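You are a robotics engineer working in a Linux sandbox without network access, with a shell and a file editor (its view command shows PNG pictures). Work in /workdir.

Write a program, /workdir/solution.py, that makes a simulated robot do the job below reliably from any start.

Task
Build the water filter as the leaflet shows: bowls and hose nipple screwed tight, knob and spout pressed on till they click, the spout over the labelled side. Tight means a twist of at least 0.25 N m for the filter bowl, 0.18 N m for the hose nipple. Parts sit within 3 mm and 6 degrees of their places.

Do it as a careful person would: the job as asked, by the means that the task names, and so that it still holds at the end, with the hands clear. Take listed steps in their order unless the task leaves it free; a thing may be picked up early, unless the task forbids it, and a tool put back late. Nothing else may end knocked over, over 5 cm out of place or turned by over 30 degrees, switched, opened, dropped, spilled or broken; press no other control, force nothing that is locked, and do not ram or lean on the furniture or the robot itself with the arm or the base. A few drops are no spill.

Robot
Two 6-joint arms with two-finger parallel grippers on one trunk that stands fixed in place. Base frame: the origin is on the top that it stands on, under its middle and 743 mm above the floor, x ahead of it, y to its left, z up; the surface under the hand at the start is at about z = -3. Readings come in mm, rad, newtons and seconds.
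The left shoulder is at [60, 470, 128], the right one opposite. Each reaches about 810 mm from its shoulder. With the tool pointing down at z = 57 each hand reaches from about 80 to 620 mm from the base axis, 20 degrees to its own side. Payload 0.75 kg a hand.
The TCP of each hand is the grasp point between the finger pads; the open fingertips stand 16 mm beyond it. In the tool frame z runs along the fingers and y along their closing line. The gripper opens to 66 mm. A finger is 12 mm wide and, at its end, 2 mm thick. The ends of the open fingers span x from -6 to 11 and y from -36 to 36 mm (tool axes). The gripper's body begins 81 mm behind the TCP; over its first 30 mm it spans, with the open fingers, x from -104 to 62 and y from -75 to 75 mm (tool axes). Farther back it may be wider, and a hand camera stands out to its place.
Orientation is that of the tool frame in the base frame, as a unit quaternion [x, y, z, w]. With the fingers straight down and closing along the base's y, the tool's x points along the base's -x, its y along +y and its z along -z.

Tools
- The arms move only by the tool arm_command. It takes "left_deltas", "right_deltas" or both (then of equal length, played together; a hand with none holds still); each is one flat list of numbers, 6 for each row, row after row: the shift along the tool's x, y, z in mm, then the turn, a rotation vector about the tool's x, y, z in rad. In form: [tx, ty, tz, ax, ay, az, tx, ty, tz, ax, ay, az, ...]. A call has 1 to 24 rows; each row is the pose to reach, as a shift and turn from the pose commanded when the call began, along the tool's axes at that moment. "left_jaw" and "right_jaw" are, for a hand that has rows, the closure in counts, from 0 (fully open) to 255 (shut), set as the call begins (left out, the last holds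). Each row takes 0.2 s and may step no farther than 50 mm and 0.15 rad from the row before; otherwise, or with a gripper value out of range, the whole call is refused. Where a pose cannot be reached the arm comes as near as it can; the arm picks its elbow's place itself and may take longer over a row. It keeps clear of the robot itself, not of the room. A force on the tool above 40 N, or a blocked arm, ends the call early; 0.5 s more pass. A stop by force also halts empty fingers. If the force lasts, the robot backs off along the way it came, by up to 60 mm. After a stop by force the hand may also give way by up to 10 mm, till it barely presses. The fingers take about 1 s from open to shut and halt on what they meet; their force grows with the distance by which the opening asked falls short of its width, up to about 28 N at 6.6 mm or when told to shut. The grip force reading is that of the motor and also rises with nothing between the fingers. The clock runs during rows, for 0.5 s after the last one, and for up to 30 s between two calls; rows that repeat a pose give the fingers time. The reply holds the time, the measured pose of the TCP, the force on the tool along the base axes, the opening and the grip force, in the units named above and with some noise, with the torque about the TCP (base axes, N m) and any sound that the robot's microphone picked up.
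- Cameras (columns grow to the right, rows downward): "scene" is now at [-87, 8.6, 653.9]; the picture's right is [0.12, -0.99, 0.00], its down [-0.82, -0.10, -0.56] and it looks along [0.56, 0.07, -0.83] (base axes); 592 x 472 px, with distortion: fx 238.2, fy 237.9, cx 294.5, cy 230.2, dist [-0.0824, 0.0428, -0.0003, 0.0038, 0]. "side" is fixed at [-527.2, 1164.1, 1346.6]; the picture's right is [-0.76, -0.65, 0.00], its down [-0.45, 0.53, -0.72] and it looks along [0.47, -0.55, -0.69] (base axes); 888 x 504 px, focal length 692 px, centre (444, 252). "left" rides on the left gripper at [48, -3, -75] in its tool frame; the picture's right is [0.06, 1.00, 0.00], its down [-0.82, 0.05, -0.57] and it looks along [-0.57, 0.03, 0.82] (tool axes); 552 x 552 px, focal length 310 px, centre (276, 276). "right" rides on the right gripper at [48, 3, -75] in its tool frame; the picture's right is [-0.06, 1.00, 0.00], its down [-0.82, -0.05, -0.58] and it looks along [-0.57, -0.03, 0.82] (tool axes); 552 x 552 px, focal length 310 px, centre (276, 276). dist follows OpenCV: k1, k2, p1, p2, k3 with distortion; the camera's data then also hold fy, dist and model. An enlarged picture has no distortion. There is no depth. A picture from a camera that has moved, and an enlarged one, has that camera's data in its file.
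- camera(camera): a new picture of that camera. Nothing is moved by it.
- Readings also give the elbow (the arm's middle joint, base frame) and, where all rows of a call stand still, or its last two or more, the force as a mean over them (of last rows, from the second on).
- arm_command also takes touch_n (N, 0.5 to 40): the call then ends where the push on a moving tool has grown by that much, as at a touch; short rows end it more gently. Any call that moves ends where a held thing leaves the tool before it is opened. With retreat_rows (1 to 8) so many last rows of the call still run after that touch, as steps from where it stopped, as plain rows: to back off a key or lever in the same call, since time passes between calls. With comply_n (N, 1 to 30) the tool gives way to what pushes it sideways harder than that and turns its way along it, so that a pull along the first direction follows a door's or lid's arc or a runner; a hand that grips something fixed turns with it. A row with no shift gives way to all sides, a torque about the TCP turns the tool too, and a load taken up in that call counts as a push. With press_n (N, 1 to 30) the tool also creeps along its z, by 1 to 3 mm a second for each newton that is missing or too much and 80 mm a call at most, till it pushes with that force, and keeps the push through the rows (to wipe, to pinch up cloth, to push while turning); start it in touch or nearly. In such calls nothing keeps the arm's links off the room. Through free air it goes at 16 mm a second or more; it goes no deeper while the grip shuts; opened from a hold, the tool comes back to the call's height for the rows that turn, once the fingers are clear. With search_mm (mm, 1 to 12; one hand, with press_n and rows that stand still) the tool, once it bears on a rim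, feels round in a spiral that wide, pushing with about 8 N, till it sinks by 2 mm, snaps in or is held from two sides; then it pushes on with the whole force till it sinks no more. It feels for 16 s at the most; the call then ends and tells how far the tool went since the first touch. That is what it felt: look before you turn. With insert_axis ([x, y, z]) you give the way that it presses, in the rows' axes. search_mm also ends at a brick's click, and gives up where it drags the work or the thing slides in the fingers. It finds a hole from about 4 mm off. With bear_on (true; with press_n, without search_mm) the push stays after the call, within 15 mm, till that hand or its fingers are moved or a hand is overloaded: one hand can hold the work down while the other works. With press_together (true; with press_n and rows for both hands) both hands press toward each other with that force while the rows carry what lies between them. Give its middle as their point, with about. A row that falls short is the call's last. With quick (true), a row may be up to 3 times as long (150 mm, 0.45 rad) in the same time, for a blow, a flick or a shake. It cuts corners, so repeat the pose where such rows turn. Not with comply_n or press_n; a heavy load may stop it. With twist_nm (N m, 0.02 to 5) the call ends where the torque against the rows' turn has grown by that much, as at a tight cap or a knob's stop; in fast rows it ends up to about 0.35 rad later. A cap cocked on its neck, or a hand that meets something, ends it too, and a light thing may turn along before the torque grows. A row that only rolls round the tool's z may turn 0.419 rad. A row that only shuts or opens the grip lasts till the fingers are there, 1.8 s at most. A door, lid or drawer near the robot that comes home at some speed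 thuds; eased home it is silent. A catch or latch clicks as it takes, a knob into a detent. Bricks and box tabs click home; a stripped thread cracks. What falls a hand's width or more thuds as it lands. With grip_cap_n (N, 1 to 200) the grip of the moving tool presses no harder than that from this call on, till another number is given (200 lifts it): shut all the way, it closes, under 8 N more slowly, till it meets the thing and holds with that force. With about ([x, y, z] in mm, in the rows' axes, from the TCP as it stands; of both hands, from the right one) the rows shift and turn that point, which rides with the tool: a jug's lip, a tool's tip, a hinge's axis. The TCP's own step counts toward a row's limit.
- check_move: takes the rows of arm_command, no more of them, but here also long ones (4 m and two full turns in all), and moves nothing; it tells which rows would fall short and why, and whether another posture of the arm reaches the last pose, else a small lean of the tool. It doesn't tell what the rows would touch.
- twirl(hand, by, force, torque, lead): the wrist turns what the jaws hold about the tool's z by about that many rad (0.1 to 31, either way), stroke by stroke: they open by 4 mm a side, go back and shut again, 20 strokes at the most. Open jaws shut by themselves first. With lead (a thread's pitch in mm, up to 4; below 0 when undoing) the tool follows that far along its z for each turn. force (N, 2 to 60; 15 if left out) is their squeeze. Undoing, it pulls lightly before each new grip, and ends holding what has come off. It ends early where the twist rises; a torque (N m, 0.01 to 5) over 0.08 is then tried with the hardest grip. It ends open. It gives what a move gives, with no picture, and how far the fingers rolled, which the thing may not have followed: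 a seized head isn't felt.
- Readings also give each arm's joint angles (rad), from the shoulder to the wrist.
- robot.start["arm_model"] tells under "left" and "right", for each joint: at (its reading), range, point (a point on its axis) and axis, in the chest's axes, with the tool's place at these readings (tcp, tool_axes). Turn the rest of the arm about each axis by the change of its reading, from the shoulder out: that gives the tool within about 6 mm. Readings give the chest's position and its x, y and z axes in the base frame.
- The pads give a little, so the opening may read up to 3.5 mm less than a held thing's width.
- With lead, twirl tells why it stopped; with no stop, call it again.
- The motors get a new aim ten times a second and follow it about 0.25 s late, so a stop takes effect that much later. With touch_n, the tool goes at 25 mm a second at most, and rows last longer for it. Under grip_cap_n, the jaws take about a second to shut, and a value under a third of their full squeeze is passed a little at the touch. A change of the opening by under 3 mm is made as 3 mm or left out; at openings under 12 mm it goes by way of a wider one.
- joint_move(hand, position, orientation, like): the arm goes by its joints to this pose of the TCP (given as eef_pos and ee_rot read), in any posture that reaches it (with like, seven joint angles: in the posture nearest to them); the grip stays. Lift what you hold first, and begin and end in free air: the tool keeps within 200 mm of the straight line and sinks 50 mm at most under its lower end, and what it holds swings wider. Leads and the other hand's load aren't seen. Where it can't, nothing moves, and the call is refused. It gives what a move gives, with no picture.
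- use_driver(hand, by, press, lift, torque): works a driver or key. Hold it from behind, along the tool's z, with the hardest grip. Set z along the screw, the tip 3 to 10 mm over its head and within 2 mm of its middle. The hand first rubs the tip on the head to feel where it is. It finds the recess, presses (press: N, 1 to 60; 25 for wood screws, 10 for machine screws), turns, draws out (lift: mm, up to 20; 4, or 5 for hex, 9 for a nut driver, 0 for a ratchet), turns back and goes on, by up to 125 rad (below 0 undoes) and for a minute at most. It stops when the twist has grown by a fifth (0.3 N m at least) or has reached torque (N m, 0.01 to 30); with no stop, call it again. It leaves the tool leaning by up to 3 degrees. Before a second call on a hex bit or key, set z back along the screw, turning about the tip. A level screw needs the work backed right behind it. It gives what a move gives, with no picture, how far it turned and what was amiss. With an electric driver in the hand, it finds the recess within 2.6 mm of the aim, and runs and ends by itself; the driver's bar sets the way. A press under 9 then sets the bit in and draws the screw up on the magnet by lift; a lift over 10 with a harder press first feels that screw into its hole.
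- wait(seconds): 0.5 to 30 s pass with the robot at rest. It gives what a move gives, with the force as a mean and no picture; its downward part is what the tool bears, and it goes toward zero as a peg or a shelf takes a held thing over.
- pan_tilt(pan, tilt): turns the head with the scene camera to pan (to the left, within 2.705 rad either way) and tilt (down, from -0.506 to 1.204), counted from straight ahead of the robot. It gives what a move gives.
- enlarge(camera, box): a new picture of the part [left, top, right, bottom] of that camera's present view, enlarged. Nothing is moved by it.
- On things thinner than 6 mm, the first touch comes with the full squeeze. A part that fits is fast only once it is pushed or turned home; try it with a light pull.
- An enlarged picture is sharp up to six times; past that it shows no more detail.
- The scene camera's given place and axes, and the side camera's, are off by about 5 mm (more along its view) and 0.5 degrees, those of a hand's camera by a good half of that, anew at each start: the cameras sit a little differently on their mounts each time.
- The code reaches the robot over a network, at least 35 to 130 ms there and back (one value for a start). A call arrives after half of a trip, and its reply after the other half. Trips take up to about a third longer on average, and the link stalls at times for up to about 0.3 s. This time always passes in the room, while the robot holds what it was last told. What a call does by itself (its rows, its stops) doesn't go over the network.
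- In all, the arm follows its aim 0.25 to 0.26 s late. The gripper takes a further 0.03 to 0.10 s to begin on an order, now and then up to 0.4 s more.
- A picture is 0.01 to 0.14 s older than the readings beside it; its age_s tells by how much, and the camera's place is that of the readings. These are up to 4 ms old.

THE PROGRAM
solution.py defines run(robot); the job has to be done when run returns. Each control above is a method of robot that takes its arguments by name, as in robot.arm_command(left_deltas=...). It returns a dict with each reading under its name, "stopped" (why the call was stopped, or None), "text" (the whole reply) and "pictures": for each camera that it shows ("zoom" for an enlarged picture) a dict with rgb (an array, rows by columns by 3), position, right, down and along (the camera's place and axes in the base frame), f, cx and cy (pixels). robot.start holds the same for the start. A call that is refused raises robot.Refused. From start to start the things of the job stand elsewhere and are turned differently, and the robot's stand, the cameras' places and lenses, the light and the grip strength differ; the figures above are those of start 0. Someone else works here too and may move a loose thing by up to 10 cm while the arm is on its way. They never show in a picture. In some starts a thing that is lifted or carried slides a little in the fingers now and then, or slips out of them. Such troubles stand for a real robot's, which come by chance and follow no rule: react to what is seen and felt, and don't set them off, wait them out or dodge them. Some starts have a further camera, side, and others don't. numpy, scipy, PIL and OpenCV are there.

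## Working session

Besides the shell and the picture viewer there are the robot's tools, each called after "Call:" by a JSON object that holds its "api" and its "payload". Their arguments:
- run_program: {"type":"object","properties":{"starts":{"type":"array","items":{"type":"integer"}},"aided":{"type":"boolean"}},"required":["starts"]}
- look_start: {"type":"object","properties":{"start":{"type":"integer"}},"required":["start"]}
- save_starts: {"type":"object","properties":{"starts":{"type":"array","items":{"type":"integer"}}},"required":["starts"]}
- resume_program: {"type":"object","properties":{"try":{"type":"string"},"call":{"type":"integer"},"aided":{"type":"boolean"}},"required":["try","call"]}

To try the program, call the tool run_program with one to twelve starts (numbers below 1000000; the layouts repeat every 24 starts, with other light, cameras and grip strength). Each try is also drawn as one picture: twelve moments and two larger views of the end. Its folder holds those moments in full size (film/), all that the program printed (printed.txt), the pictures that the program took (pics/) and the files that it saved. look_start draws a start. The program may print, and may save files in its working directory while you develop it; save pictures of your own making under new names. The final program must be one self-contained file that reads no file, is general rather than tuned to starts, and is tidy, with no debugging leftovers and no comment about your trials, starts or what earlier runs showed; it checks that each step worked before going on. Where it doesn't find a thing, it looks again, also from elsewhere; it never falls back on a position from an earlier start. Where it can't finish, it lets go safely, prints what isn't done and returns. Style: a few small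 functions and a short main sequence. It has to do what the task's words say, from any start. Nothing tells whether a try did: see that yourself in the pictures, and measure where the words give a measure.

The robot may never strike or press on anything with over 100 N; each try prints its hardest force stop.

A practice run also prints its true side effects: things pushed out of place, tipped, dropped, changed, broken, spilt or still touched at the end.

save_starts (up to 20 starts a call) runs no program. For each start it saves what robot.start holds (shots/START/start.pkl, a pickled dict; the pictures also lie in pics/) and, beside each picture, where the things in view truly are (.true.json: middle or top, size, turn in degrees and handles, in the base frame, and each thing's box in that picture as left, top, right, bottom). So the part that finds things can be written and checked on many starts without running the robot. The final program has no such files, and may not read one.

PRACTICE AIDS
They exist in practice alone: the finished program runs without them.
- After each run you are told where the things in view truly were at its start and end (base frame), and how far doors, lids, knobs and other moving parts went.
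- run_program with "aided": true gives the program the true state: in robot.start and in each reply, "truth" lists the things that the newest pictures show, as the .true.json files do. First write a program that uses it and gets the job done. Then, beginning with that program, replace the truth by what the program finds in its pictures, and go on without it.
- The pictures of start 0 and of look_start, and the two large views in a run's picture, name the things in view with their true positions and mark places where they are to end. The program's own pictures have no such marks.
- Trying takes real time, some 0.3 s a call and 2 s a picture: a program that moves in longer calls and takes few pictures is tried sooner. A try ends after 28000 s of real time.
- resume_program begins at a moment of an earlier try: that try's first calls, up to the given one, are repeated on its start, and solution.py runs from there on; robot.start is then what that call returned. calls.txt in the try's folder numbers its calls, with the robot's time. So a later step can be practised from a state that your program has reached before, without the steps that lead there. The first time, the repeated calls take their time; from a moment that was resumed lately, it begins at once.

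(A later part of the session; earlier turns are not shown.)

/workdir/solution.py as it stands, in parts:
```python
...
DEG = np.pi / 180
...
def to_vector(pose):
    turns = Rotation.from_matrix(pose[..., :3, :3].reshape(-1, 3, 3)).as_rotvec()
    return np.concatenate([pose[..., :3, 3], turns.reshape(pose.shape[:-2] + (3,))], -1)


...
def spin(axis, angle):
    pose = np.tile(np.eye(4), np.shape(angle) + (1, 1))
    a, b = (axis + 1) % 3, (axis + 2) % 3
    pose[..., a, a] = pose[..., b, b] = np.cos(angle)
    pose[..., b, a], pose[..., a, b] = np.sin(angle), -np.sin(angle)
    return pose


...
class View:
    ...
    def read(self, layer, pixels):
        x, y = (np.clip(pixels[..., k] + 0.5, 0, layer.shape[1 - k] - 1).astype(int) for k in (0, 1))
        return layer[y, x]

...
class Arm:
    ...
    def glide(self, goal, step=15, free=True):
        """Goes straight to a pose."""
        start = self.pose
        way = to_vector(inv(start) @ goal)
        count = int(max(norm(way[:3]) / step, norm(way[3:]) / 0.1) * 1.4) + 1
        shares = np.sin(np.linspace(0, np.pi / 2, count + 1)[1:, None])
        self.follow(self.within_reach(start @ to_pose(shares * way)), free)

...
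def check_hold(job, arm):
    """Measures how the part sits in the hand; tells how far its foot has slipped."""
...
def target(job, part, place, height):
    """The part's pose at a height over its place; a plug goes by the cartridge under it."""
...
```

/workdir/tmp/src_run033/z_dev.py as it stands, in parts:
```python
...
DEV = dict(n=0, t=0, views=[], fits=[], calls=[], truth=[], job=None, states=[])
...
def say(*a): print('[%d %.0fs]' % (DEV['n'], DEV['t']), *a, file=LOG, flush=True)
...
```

```bash
cd /workdir && for s in 169 173 170 168; do echo == $s; sed -n '/STEP 15/,$p' runs/033_start$s/log.txt | cut -c1-200; done; cat src/d_move.py | sed -n 1,360p
```

```text
== 169
[809 1199s] === STEP 15 spout
[809 1199s]  take spout right [ 406.7 -438.4   15.6] lean 2 cost 2.5 tilt 0.75
[813 1209s]  see check_place spout r score 0.40 0.47 moved [-0.9  0.9  1.5] tilt [-2.   1.2] head [ 138.4 -465.2  -17.8] gap 40.0
[816 1211s]  see check_place spout r score 0.44 0.45 moved [-0.4  0.1  0.2] tilt [-1.9  1.3] head [ 138.  -465.1  -17.6] gap 35.1
[817 1213s]    settle grasp 1 [-1.2  0.  -1.4]
[819 1216s]    settle close_on 1 [-0.   0.1 -0.1]
[822 1217s]  see grasp spout r score 0.42 0.45 moved [-0.6  0.  -0.1] tilt [-1.2  1.1] head [ 137.4 -465.1  -17.7] gap 8.5
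[826 1223s]  see put spout r score 0.38 0.43 0.43 0.45 0.41 0.31 0.36 0.33 0.20 moved [0.1 0.7 0.4] tilt [-0.7 -0.4] head [ -35.5 -186.2   35.7] gap 8.5
[827 1223s]   head line_up score 0.72 [-0.67 -0.02  0.13]
[830 1230s]    settle line_up 2 [-0.3 -0.2 -0.1]
[833 1233s]   lowered [ 1.3  1.4 12.3] F [-0.6, -1.9, 6.7]
[834 1234s]    push 4 [ 0.1 -0.   1.7] F [-1.2, -3.6, 7.0]
[835 1234s]    push 8 [-0.4 -1.  -2.6] F [0.5, 2.0, 3.2]
[836 1235s]    push 12 [-0.3 -0.4 -3.4] F [1.6, 1.1, 6.2]
[837 1236s]    push 6 [0.2 0.1 0. ] F [0.1, 0.8, 5.0]
[838 1237s]    push 10 [1.3 0.6 0. ] F [-0.3, 0.6, 8.1]
[839 1238s]    push 14 [ 2.5  0.9 -0.2] F [2.4, 0.5, 9.5]
[840 1238s]    push 18 [ 2.7  0.8 -0.3] F [3.9, 1.3, 13.7]
[841 1239s]    push 22 [ 2.6  0.7 -0.3] F [-0.5, 0.3, 13.0]
[842 1240s] NEWS ['push', 'press_home', 'press_spout', 'fasten'] None ['heard: snap']
[842 1240s]    push 26 [ 1.7  0.8 -1.1] F [-1.4, 0.1, 17.1]
[847 1245s]   head inspect score 0.68 [-0.62  0.03  0.11]
[849 1245s]  see inspect spout r score 0.34 0.35 moved [ 1.  -1.2 -0.8] tilt [-0.2  1.5] head [ -36.2 -189.4    1.7] gap 40.7
== 173
[859 1250s] === STEP 15 spout
[859 1250s]  take spout right [ 313.1 -267.5   14. ] lean 2 cost 2.5 tilt 0.60
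[864 1262s]  see check_place spout r score 0.37 0.32 moved [-0.1  0.2  0.1] tilt [-2. -1.] head [  45.  -467.8  -19.2] gap 40.6
[867 1265s]  see check_place spout r score 0.38 0.31 moved [-0.1  0.1  0.1] tilt [-2.  -1.1] head [  44.8 -467.7  -19.1] gap 34.5
[868 1266s]    settle grasp 1 [-0.2 -0.2  1. ]
[871 1270s]    settle close_on 2 [-0.4  0.5  0.8]
[874 1271s]  see grasp spout r score 0.28 0.38 moved [-2.   1.   1.1] tilt [-0.4 -0.7] head [  42.7 -466.6  -18. ] gap 8.1
[878 1277s]  see put spout r score 0.29 0.34 0.30 0.35 0.30 0.33 0.27 0.21 0.17 moved [ 0.6 -0.  -0.2] tilt [-0.9  0.1] head [ -34.3 -189.4   34.1] gap 8.1
[879 1277s]   head line_up score 0.67 [-2.    1.43  0.71]
[881 1282s]    settle line_up 1 [-0.3 -0.1  0.2]
[887 1288s]   lowered [ 0.4 -0.3 -0.5] F [0.8, 1.5, 3.6]
[888 1288s]    push 6 [-0.2 -0.1 -1.1] F [0.7, 0.9, 6.3]
[889 1289s]    push 10 [-0.8 -0.2 -1.2] F [-2.5, -3.9, 7.6]
[890 1290s]    push 14 [-1.3 -0.2 -1.3] F [-0.3, -1.6, 11.6]
[891 1291s] NEWS ['push', 'press_home', 'press_spout', 'fasten'] None ['heard: snap']
[891 1291s]    push 18 [-1.1 -0.  -2.2] F [0.7, 0.9, 13.7]
[896 1296s]   head inspect score 0.68 [-2.04  1.44  0.72]
[898 1296s]  see inspect spout r score 0.40 0.47 moved [ 0.4 -0.3 -1.8] tilt [-0.2  0.4] head [ -36.9 -188.6    0.5] gap 40.0
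== 170
[974 1449s] === STEP 15 spout
[974 1449s]  take spout right [ 293.  -540.1   14.1] lean 2 cost 2.7 tilt 0.75
[978 1458s]  see check_place spout r score 0.39 0.34 moved [ 0.  -0.5  1. ] tilt [-1.9  0.2] head [  11.8 -497.5  -18.2] gap 39.8
[981 1460s]  see check_place spout r score 0.42 0.30 moved [-0.1  0.3  0.9] tilt [-2.   0.3] head [  11.7 -497.1  -17.2] gap 34.7
[981 1460s]    settle grasp 0 [ 0.9  0.6 -1.4]
[983 1464s]    settle close_on 1 [-0.5 -0.5 -0. ]
[986 1465s]  see grasp spout r score 0.34 0.27 moved [-0.4 -0.7 -0. ] tilt [-1.9  0.6] head [  11.2 -497.9  -17.2] gap 8.2
[990 1471s]  see put spout r score 0.31 0.39 0.38 0.40 0.30 0.33 0.28 0.20 0.12 moved [0.4 0.9 0. ] tilt [-0.4 -0.2] head [ -35.1 -187.9   34.2] gap 8.2
[991 1471s]   head line_up score 0.68 [-0.18  0.37  0.01]
[992 1475s]    settle line_up 0 [-0.2  0.2  0.8]
[998 1481s]   lowered [ 0.9  0.6 -0. ] F [1.8, -1.2, 4.2]
[999 1482s]    push 6 [-0.2 -0.7 -1.4] F [2.0, 1.0, 3.8]
[1000 1482s]    push 10 [-0.3 -1.3 -1.7] F [-0.3, -2.3, 8.4]
[1001 1483s]    push 14 [ 0.  -0.4 -1.8] F [-0.9, -0.3, 9.9]
[1002 1484s]    push 18 [ 0.1 -0.5 -1.8] F [2.3, 0.1, 13.5]
[1003 1485s]    push 22 [ 0.  -0.7 -1.8] F [4.1, -0.9, 10.8]
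[1004 1485s]    push 26 [-0.1 -0.7 -1.9] F [0.6, 0.5, 14.5]
[1005 1486s] NEWS ['push', 'press_home', 'press_spout', 'fasten'] None ['heard: snap']
[1005 1486s]    push 30 [ 0.2 -0.9 -2.6] F [3.7, 0.1, 14.9]
[1010 1491s]   head inspect score 0.68 [-0.2   0.35  0.  ]
[1012 1491s]  see inspect spout r score 0.36 0.40 moved [ 0.7 -1.  -0.8] tilt [0.1 1.2] head [ -36.6 -189.3    1.6] gap 40.2
== 168
[756 1111s] === STEP 15 spout
[756 1111s]  take spout right [ 327.8 -313.2   15.7] lean 2 cost 2.8 tilt 0.75
[760 1120s]  see check_place spout r score 0.40 0.45 moved [-1.4  0.9  1.3] tilt [-2.1  0.1] head [  67.2 -400.5  -18. ] gap 40.3
[763 1122s]  see check_place spout r score 0.40 0.40 moved [-0.2  0.3  0.1] tilt [-2.1 -0. ] head [  67.  -400.3  -17.9] gap 35.3
[763 1122s]    settle grasp 0 [-0.2 -0.5 -0. ]
[765 1126s]    settle close_on 1 [-0.3 -0.5  0.3]
[768 1127s]  see grasp spout r score 0.42 0.41 moved [ 0.1 -0.1  0.4] tilt [-2.   0.2] head [  67.1 -400.4  -17.5] gap 9.2
[772 1132s]  see put spout r score 0.27 0.25 0.31 0.36 0.34 0.27 0.22 0.20 0.21 moved [ 0.2 -1.2  0. ] tilt [-0.2 -0.4] head [ -34.5 -188.9   33.9] gap 9.2
[773 1132s]   head line_up score 0.64 [-0.35 -0.27  0.03]
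[777 1140s]    settle line_up 3 [-0.3  0.7 -0.3]
[783 1145s]   lowered [ 0.3 -0.6 -0.5] F [-0.9, -2.4, 0.0]
[784 1146s]    push 6 [ 0.   0.1 -1.2] F [-0.2, 0.7, 7.8]
[785 1147s]    push 10 [-0.   0.3 -1.2] F [0.6, 1.8, 10.0]
[786 1148s]    push 14 [-0.1  0.4 -1.2] F [2.2, 1.2, 11.2]
[787 1148s]    push 18 [ 0.1  0.7 -1.3] F [1.4, 2.0, 15.9]
[788 1149s]    push 22 [ 0.4  1.  -1.3] F [1.7, 1.7, 16.8]
[789 1150s] NEWS ['push', 'press_home', 'press_spout', 'fasten'] None ['heard: snap']
[789 1150s]    push 26 [ 0.8  1.1 -2.1] F [1.9, 2.8, 16.6]
[794 1155s]   head inspect score 0.64 [-0.35 -0.24  0.03]
[796 1155s]  see inspect spout r score 0.43 0.42 moved [ 0.7  0.1 -0.6] tilt [-0.2 -0. ] head [ -36.7 -188.     1.9] gap 40.1


# ------------------------------------------------------------------ the robot

def camera_pose(picture):
    pose = shift(*picture['position'])
    pose[:3, :3] = Rotation.from_matrix(np.c_[picture['right'], picture['down'], picture['along']]).as_matrix()
    return pose


class Link:
    """The robot, its arms and its newest readings."""

    def __init__(self, robot):
        self.robot, self.readings, self.clicked = robot, robot.start, False
        self.arms = [Arm(self, name) for name in ('left', 'right')]

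    def call(self, control, **arguments):
        try:
            reply = getattr(self.robot, control)(**arguments)
        except self.robot.Refused as refusal:
            raise Trouble(f'{control} was refused: {refusal}') from refusal
        if 'left_eef_pos' in reply:
            self.readings = reply
        self.clicked |= bool(re.search('^heard.*(snap|click)', reply['text'], re.MULTILINE))
        return reply


class Camera:
    """Takes enlarged pictures, which have no distortion, and evens out their colours."""

    def __init__(self, link, name, picture):
        self.link, self.name, self.lens, self.gain = link, name, View(picture, np.eye(4)), np.ones(3)

    def shoot(self, pose, point, radius):
        local = apply(inv(pose), point[None])[0]
        size = np.array(self.lens.clear.shape[::-1])
        half = size / 2 * np.clip(2 * radius * self.lens.density(local) / size[0], 1 / 6, 1)
        middle = np.clip(self.lens.project(local), half, size - half)
        box = [int(edge) for edge in np.r_[middle - half, middle + half]]
        picture = self.link.call('enlarge', camera=self.name, box=box)['pictures']['zoom']
        return dict(picture, rgb=picture['rgb'] * self.gain)


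class Arm:
    """One arm. Joint angles are as they are read; poses are the true ones, as far as `errors` tells."""
    PARKED = np.array([0, -0.47, 1.71, 0, 1.9, 0])
    LEAST_STEP = np.array([0.12, 0.12, 0.12, 0.03, 0.03, 0.2]) * DEG

    def __init__(self, link, name):
        self.link, self.name = link, name
        self.shoulder = shift(60, 470 if name == 'left' else -470, 128)
        picture = link.readings['pictures'][name]
        self.camera, self.bracket = Camera(link, name, picture), inv(self.reading) @ camera_pose(picture)
        self.errors = np.zeros(18)  # of the shoulder's pose, the joints' zeros and the camera's mount
        self.droop, self.friction = np.zeros(6), np.array([0.38, 0.15, 0.2, 0.1, 0.08, 0.3]) * DEG
        self.aim, self.aim_known, self.opening = self.reading, False, 66.0
        self.part = self.held = self.source = None  # what it holds, its pose in tool axes, and where it was

    @property
    def reading(self):
        pose = shift(*self.link.readings[self.name + '_eef_pos'])
        pose[:3, :3] = Rotation.from_quat(self.link.readings[self.name + '_ee_rot']).as_matrix()
        return pose

    @property
    def q(self):
        return joint_angles(inv(self.shoulder) @ self.reading)

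    @property
    def pose(self):
        return self.tool(self.q)

    @property
    def gap(self):
        return self.link.readings[self.name + '_opening']

    @property
    def force(self):
        return norm(self.link.readings[self.name + '_force'])

    @property
    def twist(self):
        return self.link.readings[self.name + '_ft_torque'][2]

    @property
    def parked(self):
        return abs(self.q - self.PARKED).max() < 0.1

    def links(self, q):
        base = self.shoulder @ to_pose(self.errors[:6])
        return [base @ frame for frame in frames(q + self.errors[6:12])]

    def tool(self, q):
        return self.links(q)[2]

    def mount(self):
        return self.bracket @ to_pose(self.errors[12:])

    def angles(self, tool):
        return joint_angles(inv(self.shoulder @ to_pose(self.errors[:6])) @ tool) - self.errors[6:12]

    def look(self, point, radius, masked=True, least=0.35):
        """A view of what lies round a point, without what the fingers cover."""
        picture = self.camera.shoot(self.pose @ self.mount(), point, radius)
        tool = self.tool(joint_angles(inv(self.shoulder) @ camera_pose(picture) @ inv(self.bracket)))
        view = View(picture, tool @ self.mount(), least)
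        if masked:
            self.mask(view)
        return view

    def mask(self, view):
        for finger in fingers(self.gap, 75).pieces:
            view.mask(apply(view.pose @ inv(self.mount()), finger.corners))

    def hulls(self):
        """Sets of points that enclose the arm, piece by piece."""
        elbow, wrist, tool = self.links(self.q)
        star = unit(np.array(list(itertools.product((-1, 0, 1), repeat=3))))
        joints = origin(np.array([self.shoulder, elbow, wrist, tool @ shift(z=-130)]))
        return ([np.vstack([a + 48 * star, b + 48 * star]) for a, b in zip(joints, joints[1:])]
                + [apply(tool, ball[:3] + (ball[3] + 3) * star) for ball in HAND_BALLS]
                + [apply(tool, finger.corners) for finger in fingers(self.gap, 75).pieces])

    def send(self, aims, **options):
        """Commands poses in as few calls as it takes; tells why it was stopped, if it was."""
        rows = []
        for before, after in zip([self.aim, *aims], aims):
            step = to_vector(inv(before) @ after)
            count = 1 if abs(step[:5]).max() < 1e-6 else int(max(norm(step[:3]) / 49, norm(step[3:]) / 0.147)) + 1
            rows.extend(before @ to_pose(np.linspace(0, step, count + 1)[1:]))
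        for batch in np.array_split(rows, (len(rows) + 23) // 24):
            deltas = {self.name + '_deltas': to_vector(inv(self.aim) @ batch).ravel().tolist(),
                      self.name + '_jaw': int(round(255 * (1 - self.opening / 66)))}
            stopped = self.link.call('arm_command', **deltas, **options)['stopped']
            if stopped:
                for arm in self.link.arms:
                    arm.aim, arm.aim_known = arm.reading, False
                return stopped
            self.aim = batch[-1]
        return None

    def aim_for(self, q, way, give=0):
        """The command that brings the joints, turning this way, to q; their friction grows with their load."""
        sagging = sag(q)
        return self.shoulder @ frames(q + give - sagging - self.droop + (self.friction + abs(sagging) / 2) * way)[2]

    def follow(self, path, free=True):
        """Runs through joint angles, aiming past sag and friction; in free air it learns both."""
        self.take_aim()
        at, aims = self.q, []
        for q in path:
            way = np.sign(q - at) * (abs(q - at) > 0.7 * self.LEAST_STEP)
            at = np.where(way, q, at)
            aims.append(self.aim_for(q, way))
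        stopped = self.send(aims + aims[-1:])
        if stopped:
            raise Trouble(f'the {self.name} arm was stopped: {stopped}')
        if free:
            miss = np.clip(self.q - path[-1], -DEG, DEG) * abs(way)
            self.droop = np.clip(self.droop + 0.5 * miss, -0.7 * DEG, 0.7 * DEG)
            self.friction = np.clip(self.friction - 0.15 * miss * way, 0, 0.7 * DEG)

    def travel(self, path, room):
        """Goes along a path of joint angles: gently at both ends, and slowly where there is little room."""
        tools = self.tool(path)
        steps = to_vector(inv(tools[:-1]) @ tools[1:])
        lasts = np.maximum(norm(steps[:, :3], axis=1) / 42, norm(steps[:, 3:], axis=1) / 0.135)
        way = np.r_[0, np.cumsum(lasts / np.clip(room[1:] / 50, 0.25, 1))]
        rows = np.arange(int(way[-1] + 3.5))
        pace = np.cumsum(np.minimum(1, np.minimum(0.35 + 0.35 * rows, 0.04 + 0.3 * rows[::-1] ** 1.5)))
        self.follow(np.transpose([np.interp(pace / pace[-1] * way[-1], way, angle) for angle in path.T]))

    def glide(self, goal, step=15, free=True):
        """Goes straight to a pose."""
        start = self.pose
        way = to_vector(inv(start) @ goal)
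        count = int(max(norm(way[:3]) / step, norm(way[3:]) / 0.1) * 1.4) + 1
        shares = np.sin(np.linspace(0, np.pi / 2, count + 1)[1:, None])
        self.follow(self.within_reach(start @ to_pose(shares * way)), free)

    def within_reach(self, tools):
        q = self.angles(tools)
        if (q < LOWEST - [0, 0, 0.15, 0.5, 0.15, 0.07]).any() or (q > HIGHEST + 0.06).any():
            raise Trouble(f'a pose is beyond the {self.name} arm')
        return q

    def eased(self, tool):
        """The pose, leaned about the pinch as far as it takes to keep the elbow a little bent."""
        shoulder = origin(shift(z=HAND_LENGTH) @ inv(tool) @ self.shoulder @ to_pose(self.errors[:6]))
        axis = np.cross(unit(shoulder), [0, 0, 1])
        turn = max(norm(shoulder) - 598, 0) / (HAND_LENGTH + PINCH[2]) * axis / (axis @ axis)
        return tool @ to_pose(np.r_[PINCH, turn]) @ shift(*-PINCH)

    def nudge(self, goal, tip, free=True):
        """A small step to a pose. Big joints rest if theirs is too small; the wrist makes up for that at the tip."""
        q = self.within_reach(goal)
        rest = (self.q - q) * (abs(self.q - q) < self.LEAST_STEP) * [1, 1, 1, 0, 0, 0]
        slope = jacobian(lambda angles: apply(self.tool(angles), tip[None])[0, :2], q)
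        wrist = slope[:, 3:5]
        rest[3:5] = -np.linalg.solve(wrist.T @ wrist + 900 * np.eye(2), wrist.T @ slope @ rest)
        self.follow([q + rest], free)

    def miss(self, goal, tip):
        return (apply(self.pose, tip[None]) - apply(goal, tip[None]))[0]

    def settle(self, goal, tip, sideways, upward=1.2):
        """Nudges until the tip (in tool axes) is so close to where the goal has it."""
        for attempt in range(14):
            miss = self.miss(goal, tip) / (1 + 0.08 * attempt)
            if norm(miss[:2]) < sideways and abs(miss[2]) < upward:
                return
            self.nudge(goal, tip)

    def push(self, q, force):
        """Bears straight down with about this force, from a posture in touch."""
        give = sag(q, force) - sag(q)
        return self.send([self.aim_for(q, np.sign(give) * (abs(give) > self.LEAST_STEP), give)])

    def grip(self, opening, squeeze=200):
        self.opening = min(opening, 66)
        self.send([self.aim], grip_cap_n=squeeze)

    def roll(self, angle, pace=0.41, **options):
        count = int(abs(angle) / pace) + 1
        return self.send(list(self.aim @ spin(Z, np.linspace(0, angle, count + 1)[1:])), **options)

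    def take_aim(self):
        """Makes the commanded pose known, as it is not at the start or after a stop of either arm."""
        if not self.aim_known:
            aim = self.shoulder @ frames(self.q - sag(self.q))[2]
            try:
                self.link.call('joint_move', hand=self.name, position=origin(aim).tolist(),
                               orientation=Rotation.from_matrix(aim[:3, :3]).as_quat().tolist(),
                               like=list(self.link.readings[self.name + '_joint angles']))
            except Trouble:
                return
            self.aim, self.aim_known, self.droop = aim, True, np.zeros(6)

    def withdraw(self):
        """Draws the hand up and in, then swings it aside: safe before anything has been seen."""
        drawn_in = np.where([1, 0, 0, 0, 0, 1], self.q, self.PARKED)
        self.travel(np.r_[np.linspace(self.q, drawn_in, 40), np.linspace(drawn_in, self.PARKED, 40)], np.full(80, 50))


# ------------------------------------------------------------------ keeping clear

PINCH = np.array([3.5, 0, 13.0])  # where the pads meet a part, in tool axes
HAND_BALLS = np.array([(x, y, -86, 15) for x in (-18, 7) for y in np.linspace(-63, 63, 7)]
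                      + [(x, 0, -85, 15) for x in (32, 49)] + [(x, 0, -111, 28) for x in (-45, -66, -87)]
                      + [(0, 0, z, 42) for z in (-125, -160, -200)], float)
NO_LOAD = np.zeros((0, 4))
BERTH, WIDE_BERTH = 22, 45


@dataclass
class Solid:
    """A prism about the z axis of its pose: a rectangle of half sizes `half`, grown by `radius`."""
    pose: np.ndarray
    radius: float
    bottom: float
    top: float
    half: tuple = (0, 0)

    def distance(self, points):
        local = (points - origin(self.pose)) @ self.pose[:3, :3]
        x, y = abs(local[..., 0]) - self.half[0], abs(local[..., 1]) - self.half[1]
        side = np.hypot(np.maximum(x, 0), np.maximum(y, 0)) + np.minimum(np.maximum(x, y), 0) - self.radius
        over = np.maximum(local[..., 2] - self.top, self.bottom - local[..., 2])
        return np.hypot(np.maximum(side, 0), np.maximum(over, 0)) + np.minimum(np.maximum(side, over), 0)


def clearances(arm, q, opening, solids, load=NO_LOAD):
    """How far hand, forearm and load keep from each solid at each q; the very fingertips may touch."""
    tips = [np.c_[finger_section(opening, back) * [1, side, 1], np.full(4, min(back / 3 - 4, 3))]
            for back in (0, 6, 13, 22, 33, 45, 58, 72) for side in (1, -1)]
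    balls = np.vstack([*tips, HAND_BALLS, load])
    elbow, _, tool = arm.links(q)
    points = np.concatenate([apply(tool, balls[:, :3]), apply(elbow, np.outer(np.arange(50, 300, 50), [0, 0, 1]))], -2)
    radii = np.r_[balls[:, 3], np.full(5, 40)]
    room = np.full(q.shape[:-1] + (len(solids),), 80.0)
    for k, solid in enumerate(solids):
        near = solid.distance(origin(tool) - 60 * tool[..., :3, 2]) < 290
        if near.any():
            room[near, k] = (solid.distance(points[near]) - radii).min(-1)
    return room


def reachable(q):
    return ((q > LOWEST) & (q < HIGHEST)).all(-1)


def waypoints(arm, ends, up):
    """Postures to go by between two others: over and behind both, and high between them."""
    between = ends[0] + np.clip(RANDOM.uniform(-0.5, 1.5, (300, 1)), 0, 1) * (ends[1] - ends[0])
    aside = RANDOM.normal(size=(2, 300)) * RANDOM.uniform(0, 100, 300)
    tools = arm.tool(between) if up is None else righted(arm.tool(between), up)
    high = arm.angles(shift(*aside, RANDOM.uniform(10, 280, 300)) @ tools)
    back, up = np.mgrid[0:121:40, 0:161:40].reshape(2, -1)[:, 1:, None]
    exits = arm.angles(shift(z=up) @ arm.tool(ends) @ shift(z=-back)).reshape(-1, 6)
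    stops = np.vstack([exits, high[abs(high - between)[:, 5] < 1.5], np.where([1, 0, 0, 0, 0, 1], ends, arm.PARKED)])
    return stops[reachable(stops)]


def route(arm, goal, solids, opening, load=NO_LOAD, up=None, berth=BERTH):
    """A clear way to the goal, as joint angles, and the room along it; `up` (tool axes) is kept from tipping."""
    ends = np.array([arm.q, goal])
    end_room, end_tools = clearances(arm, ends, opening, solids, load) - 2, arm.tool(ends)

    def length(a, b):
        return norm((b - a) * [450, 450, 350, 220, 220, 120], axis=-1)

    def leg(a, b, step):
        return np.linspace(a, b, int(length(a, b) / step) + 3)

    def clear(q):
        tools = arm.tool(q)
        needed = np.min(end_room + berth / 110 * norm(origin(tools[:, None] - end_tools), axis=2, keepdims=True), 1)
        fine = (clearances(arm, q, opening, solids, load) >= np.minimum(needed, berth)).all(1)
        if up is not None:
            fine &= np.arccos(0.999 * tools[:, 2, :3] @ up) < np.arccos(0.999 * end_tools[:, 2, :3] @ up).max() + 0.35
        return fine

    stops = waypoints(arm, ends, up)
    stops = np.vstack([ends, stops[clear(stops)]])
    lengths, checked = length(stops[:, None], stops) + 60, set()
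    for _ in range(400):
        onward = dijkstra(lengths, indices=1, return_predecessors=True)[1]
        if onward[0] < 0:
            break
        way = [0]
        while way[-1] != 1:
            a, b = way[-1], onward[way[-1]]
            if (a, b) not in checked and not clear(leg(stops[a], stops[b], 14)).all():
                lengths[a, b] = lengths[b, a] = np.inf
                break
            checked.add((a, b))
            way.append(b)
        else:
            path = np.vstack([leg(a, b, 6) for a, b in zip(stops[way], stops[way[1:]])])
            return path, clearances(arm, path, opening, solids, load).min(1)
    if berth > 4:
        return route(arm, goal, solids, opening, load, up if berth > 8 else None, berth / 2)
    raise Trouble(f'the {arm.name} arm finds no clear way')


def strain(arm, tools, opening, solids):
    """What each row of tool poses costs the arm as a straight move: infinite if it can't be done."""
    q = arm.angles(tools)
    fine = reachable(q).all(1) & (np.ptp(q[..., 5], axis=1) < 1)
    costs = np.full(len(q), np.inf)
    if fine.any():
        q = q[fine]
        room = clearances(arm, q, opening, solids).min(1)
        awkward = (4 * np.maximum(0.9 - q[..., 2], 0) + 0.5 * abs(q[..., 3]) + 3 * np.maximum(0.8 - q[..., 4], 0)
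                   + 0.12 * abs(q[..., 5]) + 3 * np.maximum(abs(q[..., 5]) - 2.6, 0))
        tight = (np.maximum(14 - room, 0) ** 2 / 25 + 5 * np.maximum(1 - room, 0)).sum(1)
        costs[fine] = np.where(room.min(1) > -1.5, awkward.max(1) + tight, np.inf)
    return costs
```

```bash
cd /workdir && cat dev/resume.py dev/calls.py; ls runs | grep 032; python dev/calls.py 032_start23 95 150 spout 2>&1 | cut -c1-220 | head -70
```

```text
# usage: resume.py RUN STEP COUNT  -> builds solution.py, prints the call number
exec(open('/workdir/dev/lib.py').read())
import base64, subprocess
D = load(sys.argv[1]); st = next(s for s in D['states'] if sum(f for _, f in s['parts']) == int(sys.argv[2])); st['count'] = int(sys.argv[3])
subprocess.run(['/workdir/build.sh', *sys.argv[4:], 'z_dev.py'])
s = open('/workdir/solution.py').read().replace('RESUME = None', 'RESUME = %r' % base64.b64encode(pickle.dumps(st)))
open('/workdir/solution.py', 'w').write(s); print('call', st['n'])
# usage: calls.py RUN from to [truth regex]
exec(open('/workdir/dev/lib.py').read())
np.set_printoptions(precision=1)
D=load(sys.argv[1]); h='left'
for c in D['calls']:
    h = 'left' if 'left_deltas' in c['kw'] else 'right' if 'right_deltas' in c['kw'] else c['kw'].get('hand', h)
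    if int(sys.argv[2]) <= c['n'] <= int(sys.argv[3]) and h+'_force' in c['r']:
        r = c['r']; T=[(t['centre'],t['yaw'],t['tilt']) for t in r.get('truth') or [] if len(sys.argv) > 4 and re.search(sys.argv[4], t['name'])]
        if len(T) > 1: T = [min(T, key=lambda t: norm(np.array(t[0]) - r[h+'_eef_pos']))]
        print(re.sub(r'\.0\b|[\'\[\],]', '', '%d %s %s | F %s | Mz %s w %s q6 %.2f | %s %s' % (c['n'], c['by'][1:3], r[h+'_eef_pos'], r[h+'_force'], r[h+'_ft_torque'][2], r[h+'_opening'], r[h+'_joint angles'][6], T, (r.get('stopped') or '')[11:70] + ' '.join(l for l in r['text'].splitlines() if l.startswith('heard')))))
032_start129
032_start145
032_start147
032_start158
032_start163
032_start23
032_start38
032_start42
95 follow nudge 267.8 -117.7 129 | F 3.1 3.1 3.4 | Mz 0.05 w 8.4 q6 -1.99 | (232 -107 129 -94 0) 
96 follow nudge 268.1 -117.8 126.6 | F 1.2 2.2 4.7 | Mz 0.01 w 8.4 q6 -2.00 | (232 -107 126 -94 1) 
97 follow nudge 268.4 -118 123.3 | F 1 1.3 4 | Mz 0.08 w 8.4 q6 -2.02 | (232 -107 123 -94 1) 
98 follow nudge 268.7 -117.9 119.3 | F 1.7 0 3.3 | Mz 0.07 w 8.4 q6 -2.05 | (232 -107 119 -94 1) 
99 push press_home 269.1 -117.8 119 | F -0.9 0.5 6.6 | Mz -0.07 w 8.4 q6 -2.06 | (232 -107 119 -94 0) 
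100 push press_home 269.2 -117.9 119 | F 1.6 0.4 6.9 | Mz 0.05 w 8.4 q6 -2.05 | (233 -107 119 -94 1) 
101 push press_home 269.2 -117.9 119 | F 2.1 1.4 10.7 | Mz 0.17 w 8.4 q6 -2.05 | (233 -107 119 -94 1) 
102 push press_home 269.4 -118.1 118.9 | F 1.6 0.9 11.2 | Mz 0.08 w 8.4 q6 -2.06 | (233 -107 119 -95 1) 
103 push press_home 269.1 -118.6 117.9 | F 2.4 6 12.1 | Mz 0.02 w 8.4 q6 -2.06 | (232 -107 118 -95 0) heard: snap
104 follow let_go 269 -118.5 118 | F 1.9 -0.3 -1.6 | Mz 0.12 w 8.4 q6 -2.06 | (232 -107 118 -95 0) 
105 grip let_go 269.3 -118.5 117.8 | F 2.4 1.2 -2.5 | Mz 0.12 w 35.4 q6 -2.06 | (232 -107 118 -95 0) 
106 follow glide 266.6 -138.4 133 | F 4.4 6 -2.9 | Mz -0.09 w 35.4 q6 -1.97 | (232 -107 118 -95 0) 
107 follow glide 265.1 -158.5 147.3 | F 5.6 4.8 -2.2 | Mz -0.08 w 40.4 q6 -1.89 | (232 -107 118 -95 0) 
111 follow travel 261.3 -467.8 320.1 | F 2.5 0.5 1.3 | Mz 0.14 w 40.4 q6 0.00 | (232 -107 118 -95 0) 
112 follow travel 269.9 -69.2 126.6 | F -4.9 8.2 -0.3 | Mz 0.02 w 40 q6 -1.19 | (232 -107 118 -95 0) 
115 follow glide 265.4 -86.1 106.4 | F -6.5 10.4 0.8 | Mz -0.15 w 35 q6 -1.19 | (232 -107 118 -95 0) 
118 follow glide 262.8 -102.5 89.9 | F -6.1 11 -0.9 | Mz -0.08 w 35 q6 -1.18 | (232 -107 118 -95 0) 
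119 follow nudge 260.9 -102.7 89.9 | F 7 -11.5 -2.6 | Mz 0.13 w 35 q6 -1.17 | (232 -107 118 -95 0) 
120 grip close_on 260.2 -102.9 90.9 | F 7.2 -13.2 0.5 | Mz -0.01 w 8.4 q6 -1.17 | (232 -107 118 -95 0) 
123 follow glide 259.7 -102.8 90.4 | F 5.9 -8.5 -3.8 | Mz -0.16 w 8.4 q6 -0.99 | (232 -107 118 -95 0) 
124 follow let_go 259.7 -102.8 90.5 | F 3.4 -3.6 -0.3 | Mz -0.16 w 8.4 q6 -0.99 | (232 -107 118 -95 0) 
125 grip let_go 259.7 -102.8 90.5 | F -0.1 0 0.1 | Mz 0.09 w 35.4 q6 -0.99 | (232 -107 118 -95 0) 
126 follow glide 262.6 -84.6 109 | F 5.7 -12.6 -1.1 | Mz 0.1 w 35.4 q6 -0.99 | (232 -107 118 -95 0) 
127 follow glide 265.6 -67.4 127.7 | F 6.2 -11.6 -1.2 | Mz 0.15 w 40.4 q6 -1.00 | (232 -107 118 -95 0) 
131 grip clear_hands 265.5 -67.4 127.8 | F -1.1 2.4 -0.3 | Mz 0.09 w 50.4 q6 -1.00 | (232 -107 118 -95 0) 
132 follow travel 262.1 470.7 320.7 | F 3.1 -0.4 1.9 | Mz -0.07 w 50.4 q6 -0.01 | (232 -107 118 -95 0) 
```

```bash
cd /workdir && python dev/resume.py 033_start169 15 1; sed -n 805,812p runs/033_start169/calls.txt | cut -c1-120
```

```text
call 809
805 1197.2 s arm_command
806 1198.6 s arm_command
807 1198.7 s enlarge
808 1199.1 s enlarge
809 1199.3 s enlarge
810 1205.0 s arm_command
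811 1208.8 s arm_command
812 1208.9 s enlarge
```

Call:
{"api": "resume_program", "payload": {"try": "033_start169", "call": 809, "aided": true}}

```text
start 169: the program ran to its end; ended at 1255 s after 46 calls; force stops 0; side effects: none; picture: runs/034_start169/film.png
truly, at the start (base frame, mm): rubber seal middle [204.0, 449.0, 16.0], turned -101.0 degrees; sediment cartridge middle [445.0, 196.0, 50.0], turned -84.0 degrees; end plug middle [158.0, -170.0, 12.0], turned -129.0 degrees; rubber seal middle [190.0, 378.0, 16.0], turned -101.0 degrees; carbon cartridge middle [434.0, 345.0, 50.0], turned -87.0 degrees; end plug middle [171.0, -258.0, 12.0], turned -122.0 degrees; rubber seal middle [176.0, 307.0, 16.0], turned -101.0 degrees; clay cartridge middle [437.0, 90.0, 50.0], turned -63.0 degrees; end plug middle [332.0, -246.0, 12.0], turned -93.0 degrees; inlet sieve middle [339.0, 311.0, 13.0], turned -97.0 degrees; filter bowl middle [411.0, -118.0, 70.0], turned -98.0 degrees; filter bowl middle [531.0, -155.0, 70.0], turned -95.0 degrees; filter bowl middle [416.0, -238.0, 70.0], turned -122.0 degrees; hose nipple middle [461.0, 280.0, 21.0], turned -61.0 degrees; filter tap knob middle [298.0, -308.0, 10.0], turned -69.0 degrees; filter spout middle [378.0, -430.0, 104.0], turned -102.0 degrees
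truly, at the end (base frame, mm): rubber seal middle [282.0, -87.0, 37.0], turned 63.0 degrees; sediment cartridge middle [286.0, 107.0, 86.0], turned -100.0 degrees; end plug middle [287.0, 107.0, 141.0], turned -100.0 degrees; rubber seal middle [284.0, 10.0, 37.0], turned 166.0 degrees; carbon cartridge middle [285.0, 10.0, 86.0], turned -133.0 degrees; end plug middle [285.0, 10.0, 140.0], turned -63.0 degrees; rubber seal middle [287.0, 108.0, 37.0], turned 40.0 degrees; clay cartridge middle [282.0, -86.0, 86.0], turned -94.0 degrees; end plug middle [282.0, -85.0, 141.0], turned 86.0 degrees; inlet sieve middle [289.0, 186.0, 55.0], turned -127.0 degrees; filter bowl middle [287.0, 108.0, 111.0], turned -20.0 degrees; filter bowl middle [285.0, 11.0, 111.0], turned 58.0 degrees; filter bowl middle [283.0, -86.0, 111.0], turned 31.0 degrees; hose nipple middle [288.0, 187.0, 70.0], turned 166.0 degrees; filter tap knob middle [307.0, -170.0, 56.0], turned -131.0 degrees; filter spout middle [218.0, -168.0, 123.0], turned -92.0 degrees
The filter is built.
real 77 s, cpu 9, 155 MB
```

```bash
cd /workdir; ls runs | tail -3; python dev/calls.py 034_start169 810 860 spout 2>&1 | cut -c1-200; sed -n '/STEP 15/,$p' runs/034_start169/log.txt | cut -c1-200
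```

```text
033_start178
033_start179
034_start169
814 follow travel 405.1 -386 210.9 | F 1.4 1.6 -4 | Mz -0.12 w 40 q6 -1.04 | (378 -430 104 -102 2) 
815 follow travel 408.8 -474.3 121.5 | F -0.3 1 1.8 | Mz -0.07 w 40 q6 -2.22 | (378 -430 104 -102 2) 
818 follow glide 406.8 -454.2 101.7 | F -0.3 -1.1 2.7 | Mz 0.12 w 35.1 q6 -2.24 | (378 -430 104 -102 2) 
821 follow glide 407.4 -438.3 85.8 | F 2.2 -1.1 2 | Mz 0.03 w 35.1 q6 -2.25 | (378 -430 104 -102 2) 
822 follow nudge 407.3 -437.8 85.2 | F -1.2 1.7 1.3 | Mz -0.09 w 35.1 q6 -2.25 | (378 -430 104 -102 2) 
823 follow nudge 405.7 -437.7 83.2 | F -3.6 1.2 2.2 | Mz -0.15 w 35.1 q6 -2.25 | (378 -430 104 -102 2) 
824 follow nudge 406.7 -438.2 82.4 | F -1.3 1.3 -0.1 | Mz 0.01 w 35.1 q6 -2.25 | (378 -430 104 -102 2) 
825 grip close_on 406.7 -438.2 82.9 | F -1.8 0 -0.5 | Mz -0.15 w 8.5 q6 -2.25 | (378 -430 104 -102 1) 
828 follow glide 406.3 -439.1 115.3 | F -0.7 1 -5.9 | Mz -0.03 w 8.5 q6 -2.19 | (378 -431 136 -102 2) 
829 follow travel 248.1 -171.6 130.1 | F 1.8 2.1 0.1 | Mz 0.06 w 8.5 q6 -1.72 | (219 -166 153 -92 1) 
833 follow glide 247.7 -174 117.8 | F 1.3 0.4 2.5 | Mz -0.06 w 8.5 q6 -1.75 | (218 -168 141 -92 1) 
834 follow nudge 245.9 -174.3 118.4 | F 3.4 2.6 -3.6 | Mz -0.15 w 8.5 q6 -1.75 | (217 -168 142 -91 1) 
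835 follow nudge 246 -174.5 116.2 | F 1.3 1.1 2.5 | Mz 0.04 w 8.5 q6 -1.77 | (217 -169 139 -91 1) 
836 follow nudge 246.4 -174.4 113.1 | F 0.6 1.3 3 | Mz 0.06 w 8.5 q6 -1.78 | (217 -168 136 -91 1) 
837 follow nudge 246.6 -174.6 110.3 | F 1.6 -0.1 2.9 | Mz 0.03 w 8.5 q6 -1.79 | (217 -169 133 -92 1) 
838 follow nudge 246.6 -174.4 107.2 | F 0.4 1.3 2.7 | Mz 0.03 w 8.5 q6 -1.80 | (217 -168 130 -91 1) 
839 follow nudge 246.7 -174.3 104.6 | F 0.4 0.9 3.7 | Mz 0.03 w 8.5 q6 -1.81 | (217 -168 127 -91 1) 
840 follow nudge 246.5 -174.5 101 | F 0.8 0.7 2.9 | Mz 0.05 w 8.5 q6 -1.83 | (217 -169 124 -91 1) 
841 push press_home 246.2 -174.4 100.6 | F 1.6 1.1 7.2 | Mz 0.06 w 8.5 q6 -1.84 | (217 -168 123 -91 1) 
842 push press_home 246.1 -174.4 100.6 | F -1.5 0.7 9.3 | Mz -0.13 w 8.5 q6 -1.84 | (217 -169 123 -91 1) 
843 push press_home 246.2 -174.4 100.5 | F 2 -0.3 13.3 | Mz 0.15 w 8.5 q6 -1.84 | (217 -168 123 -91 1) 
844 push press_home 246.5 -174.1 100.5 | F -0.9 -1.6 14 | Mz 0.04 w 8.5 q6 -1.84 | (217 -168 123 -92 1) 
845 push press_home 246.5 -174.3 100.5 | F 0 1.2 16.7 | Mz -0.04 w 8.5 q6 -1.84 | (217 -169 123 -92 1) 
846 push press_home 246.9 -174 99.6 | F -0.5 1.7 16.1 | Mz 0.23 w 8.5 q6 -1.84 | (218 -168 123 -92 0) heard: snap
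847 follow let_go 246.9 -173.8 99.6 | F -2 0.6 -3.6 | Mz 0.07 w 8.5 q6 -1.84 | (218 -168 123 -92 0) 
848 grip let_go 247.1 -174.4 99.2 | F -2.5 -2.1 -2.1 | Mz -0.01 w 35.5 q6 -1.84 | (218 -168 123 -92 0) 
849 follow glide 251.5 -192.1 116.3 | F 0.8 1 -4.8 | Mz -0.03 w 35.5 q6 -1.79 | (218 -168 123 -92 0) 
850 follow glide 256.1 -208.1 136.9 | F 2.6 2 -2.2 | Mz 0.02 w 40.3 q6 -1.77 | (218 -168 123 -92 0) 
854 grip clear_hands 256 -209 136.3 | F -0.1 -0.2 -4.3 | Mz -0.03 w 50.3 q6 -1.77 | (218 -168 123 -92 0) 
855 follow travel 260.3 -470 317.4 | F -1.1 -0.9 -4.7 | Mz 0.15 w 50.3 q6 0.00 | (218 -168 123 -92 0) 
[813 0s] === STEP 15 spout
[813 0s]  take spout right [ 406.7 -438.4   15.6] lean 2 cost 2.5 tilt 0.75
[817 1210s]  see check_place spout r score 0.44 0.50 moved [-1.   1.   1.4] tilt [-2.   1.1] head [ 138.3 -465.2  -17.8] gap 40.0
[820 1213s]  see check_place spout r score 0.51 0.52 moved [-0.1  0.2  0.4] tilt [-2.1  1.2] head [ 138.1 -465.   -17.4] gap 35.1
[820 1213s]    settle grasp 0 [-0.2 -0.7  0.9]
[824 1218s]    settle close_on 3 [-0.1 -0.7 -0.6]
[827 1220s]  see grasp spout r score 0.43 0.48 moved [-0.9 -0.2 -0.5] tilt [-1.2  1. ] head [ 137.2 -465.2  -17.9] gap 8.5
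[831 1226s]  see put spout r score 0.40 0.38 0.44 0.40 0.44 0.28 0.33 0.29 0.19 moved [0.2 0.3 0.1] tilt [-0.3 -0.5] head [ -34.8 -184.9   34.1] gap 8.5
[832 1226s]   head line_up score 0.71 [-0.07 -0.08  0.02]
[834 1232s]    settle line_up 1 [-0.1 -0.2 -0. ]
[840 1238s]   lowered [ 0.7 -0.7 -1.2] F [0.8, 0.7, 2.9]
[841 1238s]    push 6 [-0.3  0.1 -0.4] F [1.6, 1.1, 7.2]
[842 1239s]    push 10 [-0.8  0.3 -0.4] F [-1.5, 0.7, 9.3]
[843 1240s]    push 14 [-0.9  0.3 -0.5] F [2.0, -0.3, 13.3]
[844 1241s]    push 18 [-0.5  0.6 -0.5] F [-0.9, -1.6, 14.0]
[845 1242s]    push 22 [-0.   0.9 -0.5] F [0.0, 1.2, 16.7]
[846 1242s] NEWS ['push', 'press_home', 'press_spout', 'fasten'] None ['heard: snap']
[846 1242s]    push 26 [ 0.3  0.8 -1.4] F [-0.5, 1.7, 16.1]
[851 1248s]   head inspect score 0.69 [-0.04 -0.06  0.  ]
[853 1248s]  see inspect spout r score 0.40 0.48 moved [ 0.9 -0.6 -0.8] tilt [-0.2  0.7] head [ -36.3 -188.8    1.7] gap 40.3
```

```bash
cd /workdir && cat src/c_parts.py | sed -n 1,85p; cat > src/x_yaw.py <<'EOF'

_press_spout = press_spout
def press_spout(job, part, place):
    arm = next((arm for arm in job.arms if arm.part is part), None)
    if arm is not None and not job.link.clicked:
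        held = arm.held
        for turn in (0, 6, -12, 6):
            if turn: arm.glide(arm.pose @ held @ spin(Z, turn * DEG) @ inv(held), free=False)
            try: check_hold(job, arm)
            except Trouble: pass
            say('X', [t['yaw'] for t in DEV['truth'] if 'spout' in t['name']], 'head %.1f' % (to_vector(job.head)[5] / DEG), 'seen %.1f' % (to_vector(inv(target(job, part, place, 0)) @ part.pose)[5] / DEG))
            arm.held = held
    _press_spout(job, part, place)
EOF
./build.sh z_dev.py x_yaw.py; tail -30 solution.py | head -20; python -c "import ast;ast.parse(open('/workdir/solution.py').read())"
```

```text
# ------------------------------------------------------------------ the filter, at scale 1
# Head axes: the origin is in the floor of the middle socket, y points to the inlet, the labels lie toward -x.

HEAD_HEIGHT, PLATE_HEIGHT = 39.3, 38.6  # over the table
SOCKETS = [(0, 101), (0, 0), (0, -101)]
INLET, OUTLET, STEM = (-0.3, 184.1), (-37.3, -188.2), (26.5, -188.3)
SOCKET_RING = [(34, 0), (39, 0), (39, 13.75), (36, 13.75), (34, 11.5)]
SPIGOT = [(0, 0), (7.5, 0), (7.5, 13.6), (4.1, 19.8), (0, 19.8)]
SPOUT_COLLAR = [(12.6, 16), (12.6, 40), (10.6, 40.8), (4.9, 43.7)]
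STAND_BOSS = [(0, -6), (19.2, -6), (19.2, 16)]
SPOUT_LINE = ([(0, 0, z) for z in np.linspace(48, 138, 25)]
              + [(32 - 32 * np.cos(a), 0, 141 + 32 * np.sin(a)) for a in np.linspace(0, np.pi, 26)]
              + [(64, 0, z) for z in np.linspace(137, 127, 4)])

SPOUT_LEAN = shift(-0.5) @ spin(Y, 0.03)  # in its stand
LEAFLET_LEAN = spin(Y, -60 * DEG)
RACK_HEIGHT, STAND_HEIGHT = 16.8, 20.0

PIECES = {
    'socket': [Lathe(SOCKET_RING), Lathe(SPIGOT)],
    'head': [Lathe(profile, (*place, 0)) for place in SOCKETS for profile in (SOCKET_RING, SPIGOT)]
    + [Lathe([(7.3, 0), (11.1, 0), (11.1, 19.9), (8.8, 19.9), (7.3, 18.4)], (*INLET, 0), False),
       Block(rectangle(-68.84, 57.65, -228.4, 217.3, -2.27))]
    + [Block(rectangle(-64.08, -52.75, y - 31.14, y + 31.14, 0)) for _, y in SOCKETS[1:]],
    'sieve': [Lathe([(0, 14.7), (10.25, 14.7), (10.25, 17.9), (4.4, 17.9), (4.4, 28.4), (0, 28.4)])],
    'nipple': [Lathe([(0, 0), (16, 0), (16, 22.4), (13.8, 26.8), (5.6, 26.8), (5.6, 39.8), (4.9, 47), (0, 47)])],
    'seal': [Lathe([30.33, 0] + 2.15 * circle(12)[:, :2] + [0, 2.15])],
    'cartridge': [Lathe([(8.45, 0), (22.2, 0), (22.2, 106.2), (9.65, 106.2), (8.45, 104.6)])],
    'plug': [Lathe([(0, 0), (6.6, 0), (7.6, 2), (7.6, 10.5), (15.9, 10.5), (15.9, 13.7), (6.7, 13.7), (6.7, 26.4),
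                    (0, 26.4)])],
    'bowl': [Lathe([(28, 0), (32.8, 0), (32.8, 18.6), (28, 18.6)]),
             Lathe([(0, 124.4), (21.05, 124.4), (21.05, 128.7), (19.9, 128.7), (19, 148.1), (0, 148.1)])],
    'knob': [Lathe([(0, 0), (16.2, 0), (16.2, 20.2), (14.5, 22.7), (0, 22.7)])],
    'spout': [Lathe([(0, 0), (5, 0), (6, 1.5), (6, 16), *SPOUT_COLLAR, (0, 43.7)]), Tube(SPOUT_LINE, 4.9)],
    'leaflet': [Block(apply(LEAFLET_LEAN, np.array(rectangle(0, 307, -215, 215, 0))))],
    'arc': [Tube(SPOUT_LINE[25:], 4.9)],
    'boss': [Lathe([*STAND_BOSS, (0, 16)])],
    'post': [Lathe([*STAND_BOSS, *SPOUT_COLLAR, (4.9, 100), (0, 100)])],
    'stand': [Lathe([*STAND_BOSS, *SPOUT_COLLAR, (0, 43.7)]), Block(rectangle(-37.5, 37.5, -37.5, 37.5, -6), spacing=3),
              Tube(apply(SPOUT_LEAN, np.array(SPOUT_LINE)), 4.9)],
}

FALLEN = {  # how a part that has fallen over lies or leans
    'sieve': [shift(z=6.3) @ spin(Y, 76 * DEG), shift(z=17.7) @ spin(Y, 119 * DEG)],
    'nipple': [shift(z=15.7) @ spin(Y, 90 * DEG)],
    'seal': [],
    'cartridge': [spin(Y, angle * DEG) @ shift(-22.2) for angle in (90, 72, 54, 36)],
    'plug': [shift(z=4.9) @ spin(Y, 48 * DEG), shift(z=20.9) @ spin(Y, 126 * DEG)],
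    'bowl': [spin(Y, angle * DEG) @ shift(-33) for angle in (90, 72, 54, 36)],
    'knob': [shift(z=15.7) @ spin(Y, 90 * DEG)],
    'spout': [shift(z=14.9) @ spin(X, side * 93.3 * DEG) for side in (1, -1)],
}


@dataclass
class Kind:
    """A sort of part. Its own heights count from its foot; the last four are its foot's, in head axes."""
    form: str
    colour: str
    count: int
    usual: float  # the score of a clear sighting
    radius: float
    height: float
    waist: float  # the width that the fingers take
    floor: float  # how far down the fingertips go
    force: float  # the most that it is pushed in with while it is held, in N
    top: float  # where it is clear of all that stands in its place
    mouth: float  # where it begins to go in
    rest: float  # where it is let go
    seat: float  # where it ends


KINDS = {
    'sieve': Kind('sieve', 'green', 1, 0.53, 10.4, 28.4, 9.2, 20.8, 8, 19.9, 19.9, 5.1, 5.1),
    'nipple': Kind('nipple', 'grey', 1, 0.52, 15.8, 47.2, 31.6, 10, 0, 33.4, 23, 17, 12.3),
    'seal': Kind('seal', 'red', 3, 0.63, 32.5, 4.3, 4.3, -1.8, 0, 19.8, 17, 17, -0.45),
    'sediment cartridge': Kind('cartridge', 'white', 1, 0.82, 22.3, 106.2, 44.6, 88, 8, 19.8, 19.8, -0.7, -0.7),
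    'carbon cartridge': Kind('cartridge', 'black', 1, 0.82, 22.3, 106.2, 44.6, 88, 8, 19.8, 19.8, -0.7, -0.7),
    'clay cartridge': Kind('cartridge', 'orange', 1, 0.78, 22.3, 106.2, 44.6, 88, 8, 19.8, 19.8, -0.7, -0.7),
    'plug': Kind('plug', 'blue', 3, 0.62, 15.9, 26.4, 13.3, 17.3, 28, 105.5, 105.5, 94.8, 94.8),
    'bowl': Kind('bowl', 'white', 3, 0.8, 33.5, 148.7, 41, 133, 0, 121.4, 13.75, 10.3, 3.3),
    'knob': Kind('knob', 'blue', 1, 0.87, 15.9, 22.7, 31.8, 9, 12, 21.6, 21.6, 10.2, 9.2),
    'spout': Kind('spout', '', 1, 0.5, 13, 178, 9.8, 45, 16, 18.5, 18.5, 4.5, 2.5),
}
        for a, e, b, g, s in zip(job.arms, st['errors'], st['brackets'], st['gains'], st['arms']):
            a.errors, a.bracket, a.camera.gain = e, b, g; a.aim, a.aim_known, a.opening, a.droop, a.friction = s
        for p, (pose, fitted) in zip(job.parts, st['parts']): p.pose, p.fitted, p.lost = pose, fitted, pose is None
    done = sum(f for _, f in st['parts'])
    global fit
    inner = fit
    def fit(job, name, place):
        if done <= STEPS.index((name, place)) < done + st['count']: inner(job, name, place)
_run = run
def run(robot):
    t0 = time.time()
    try:
        if RESUME: resumed(robot)
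        _run(robot)
    except Exception: traceback.print_exc(file=LOG); print(traceback.format_exc()[-200:])
    job = DEV.pop('job'); DEV['state'] = state(job); pickle.dump(DEV, open('log.pkl', 'wb')); LOG.flush()
    print('real %.0f s, cpu %.0f, %d MB' % (time.time() - t0, time.process_time(), resource.getrusage(0).ru_maxrss / 1024))

_press_spout = press_spout
def press_spout(job, part, place):
```

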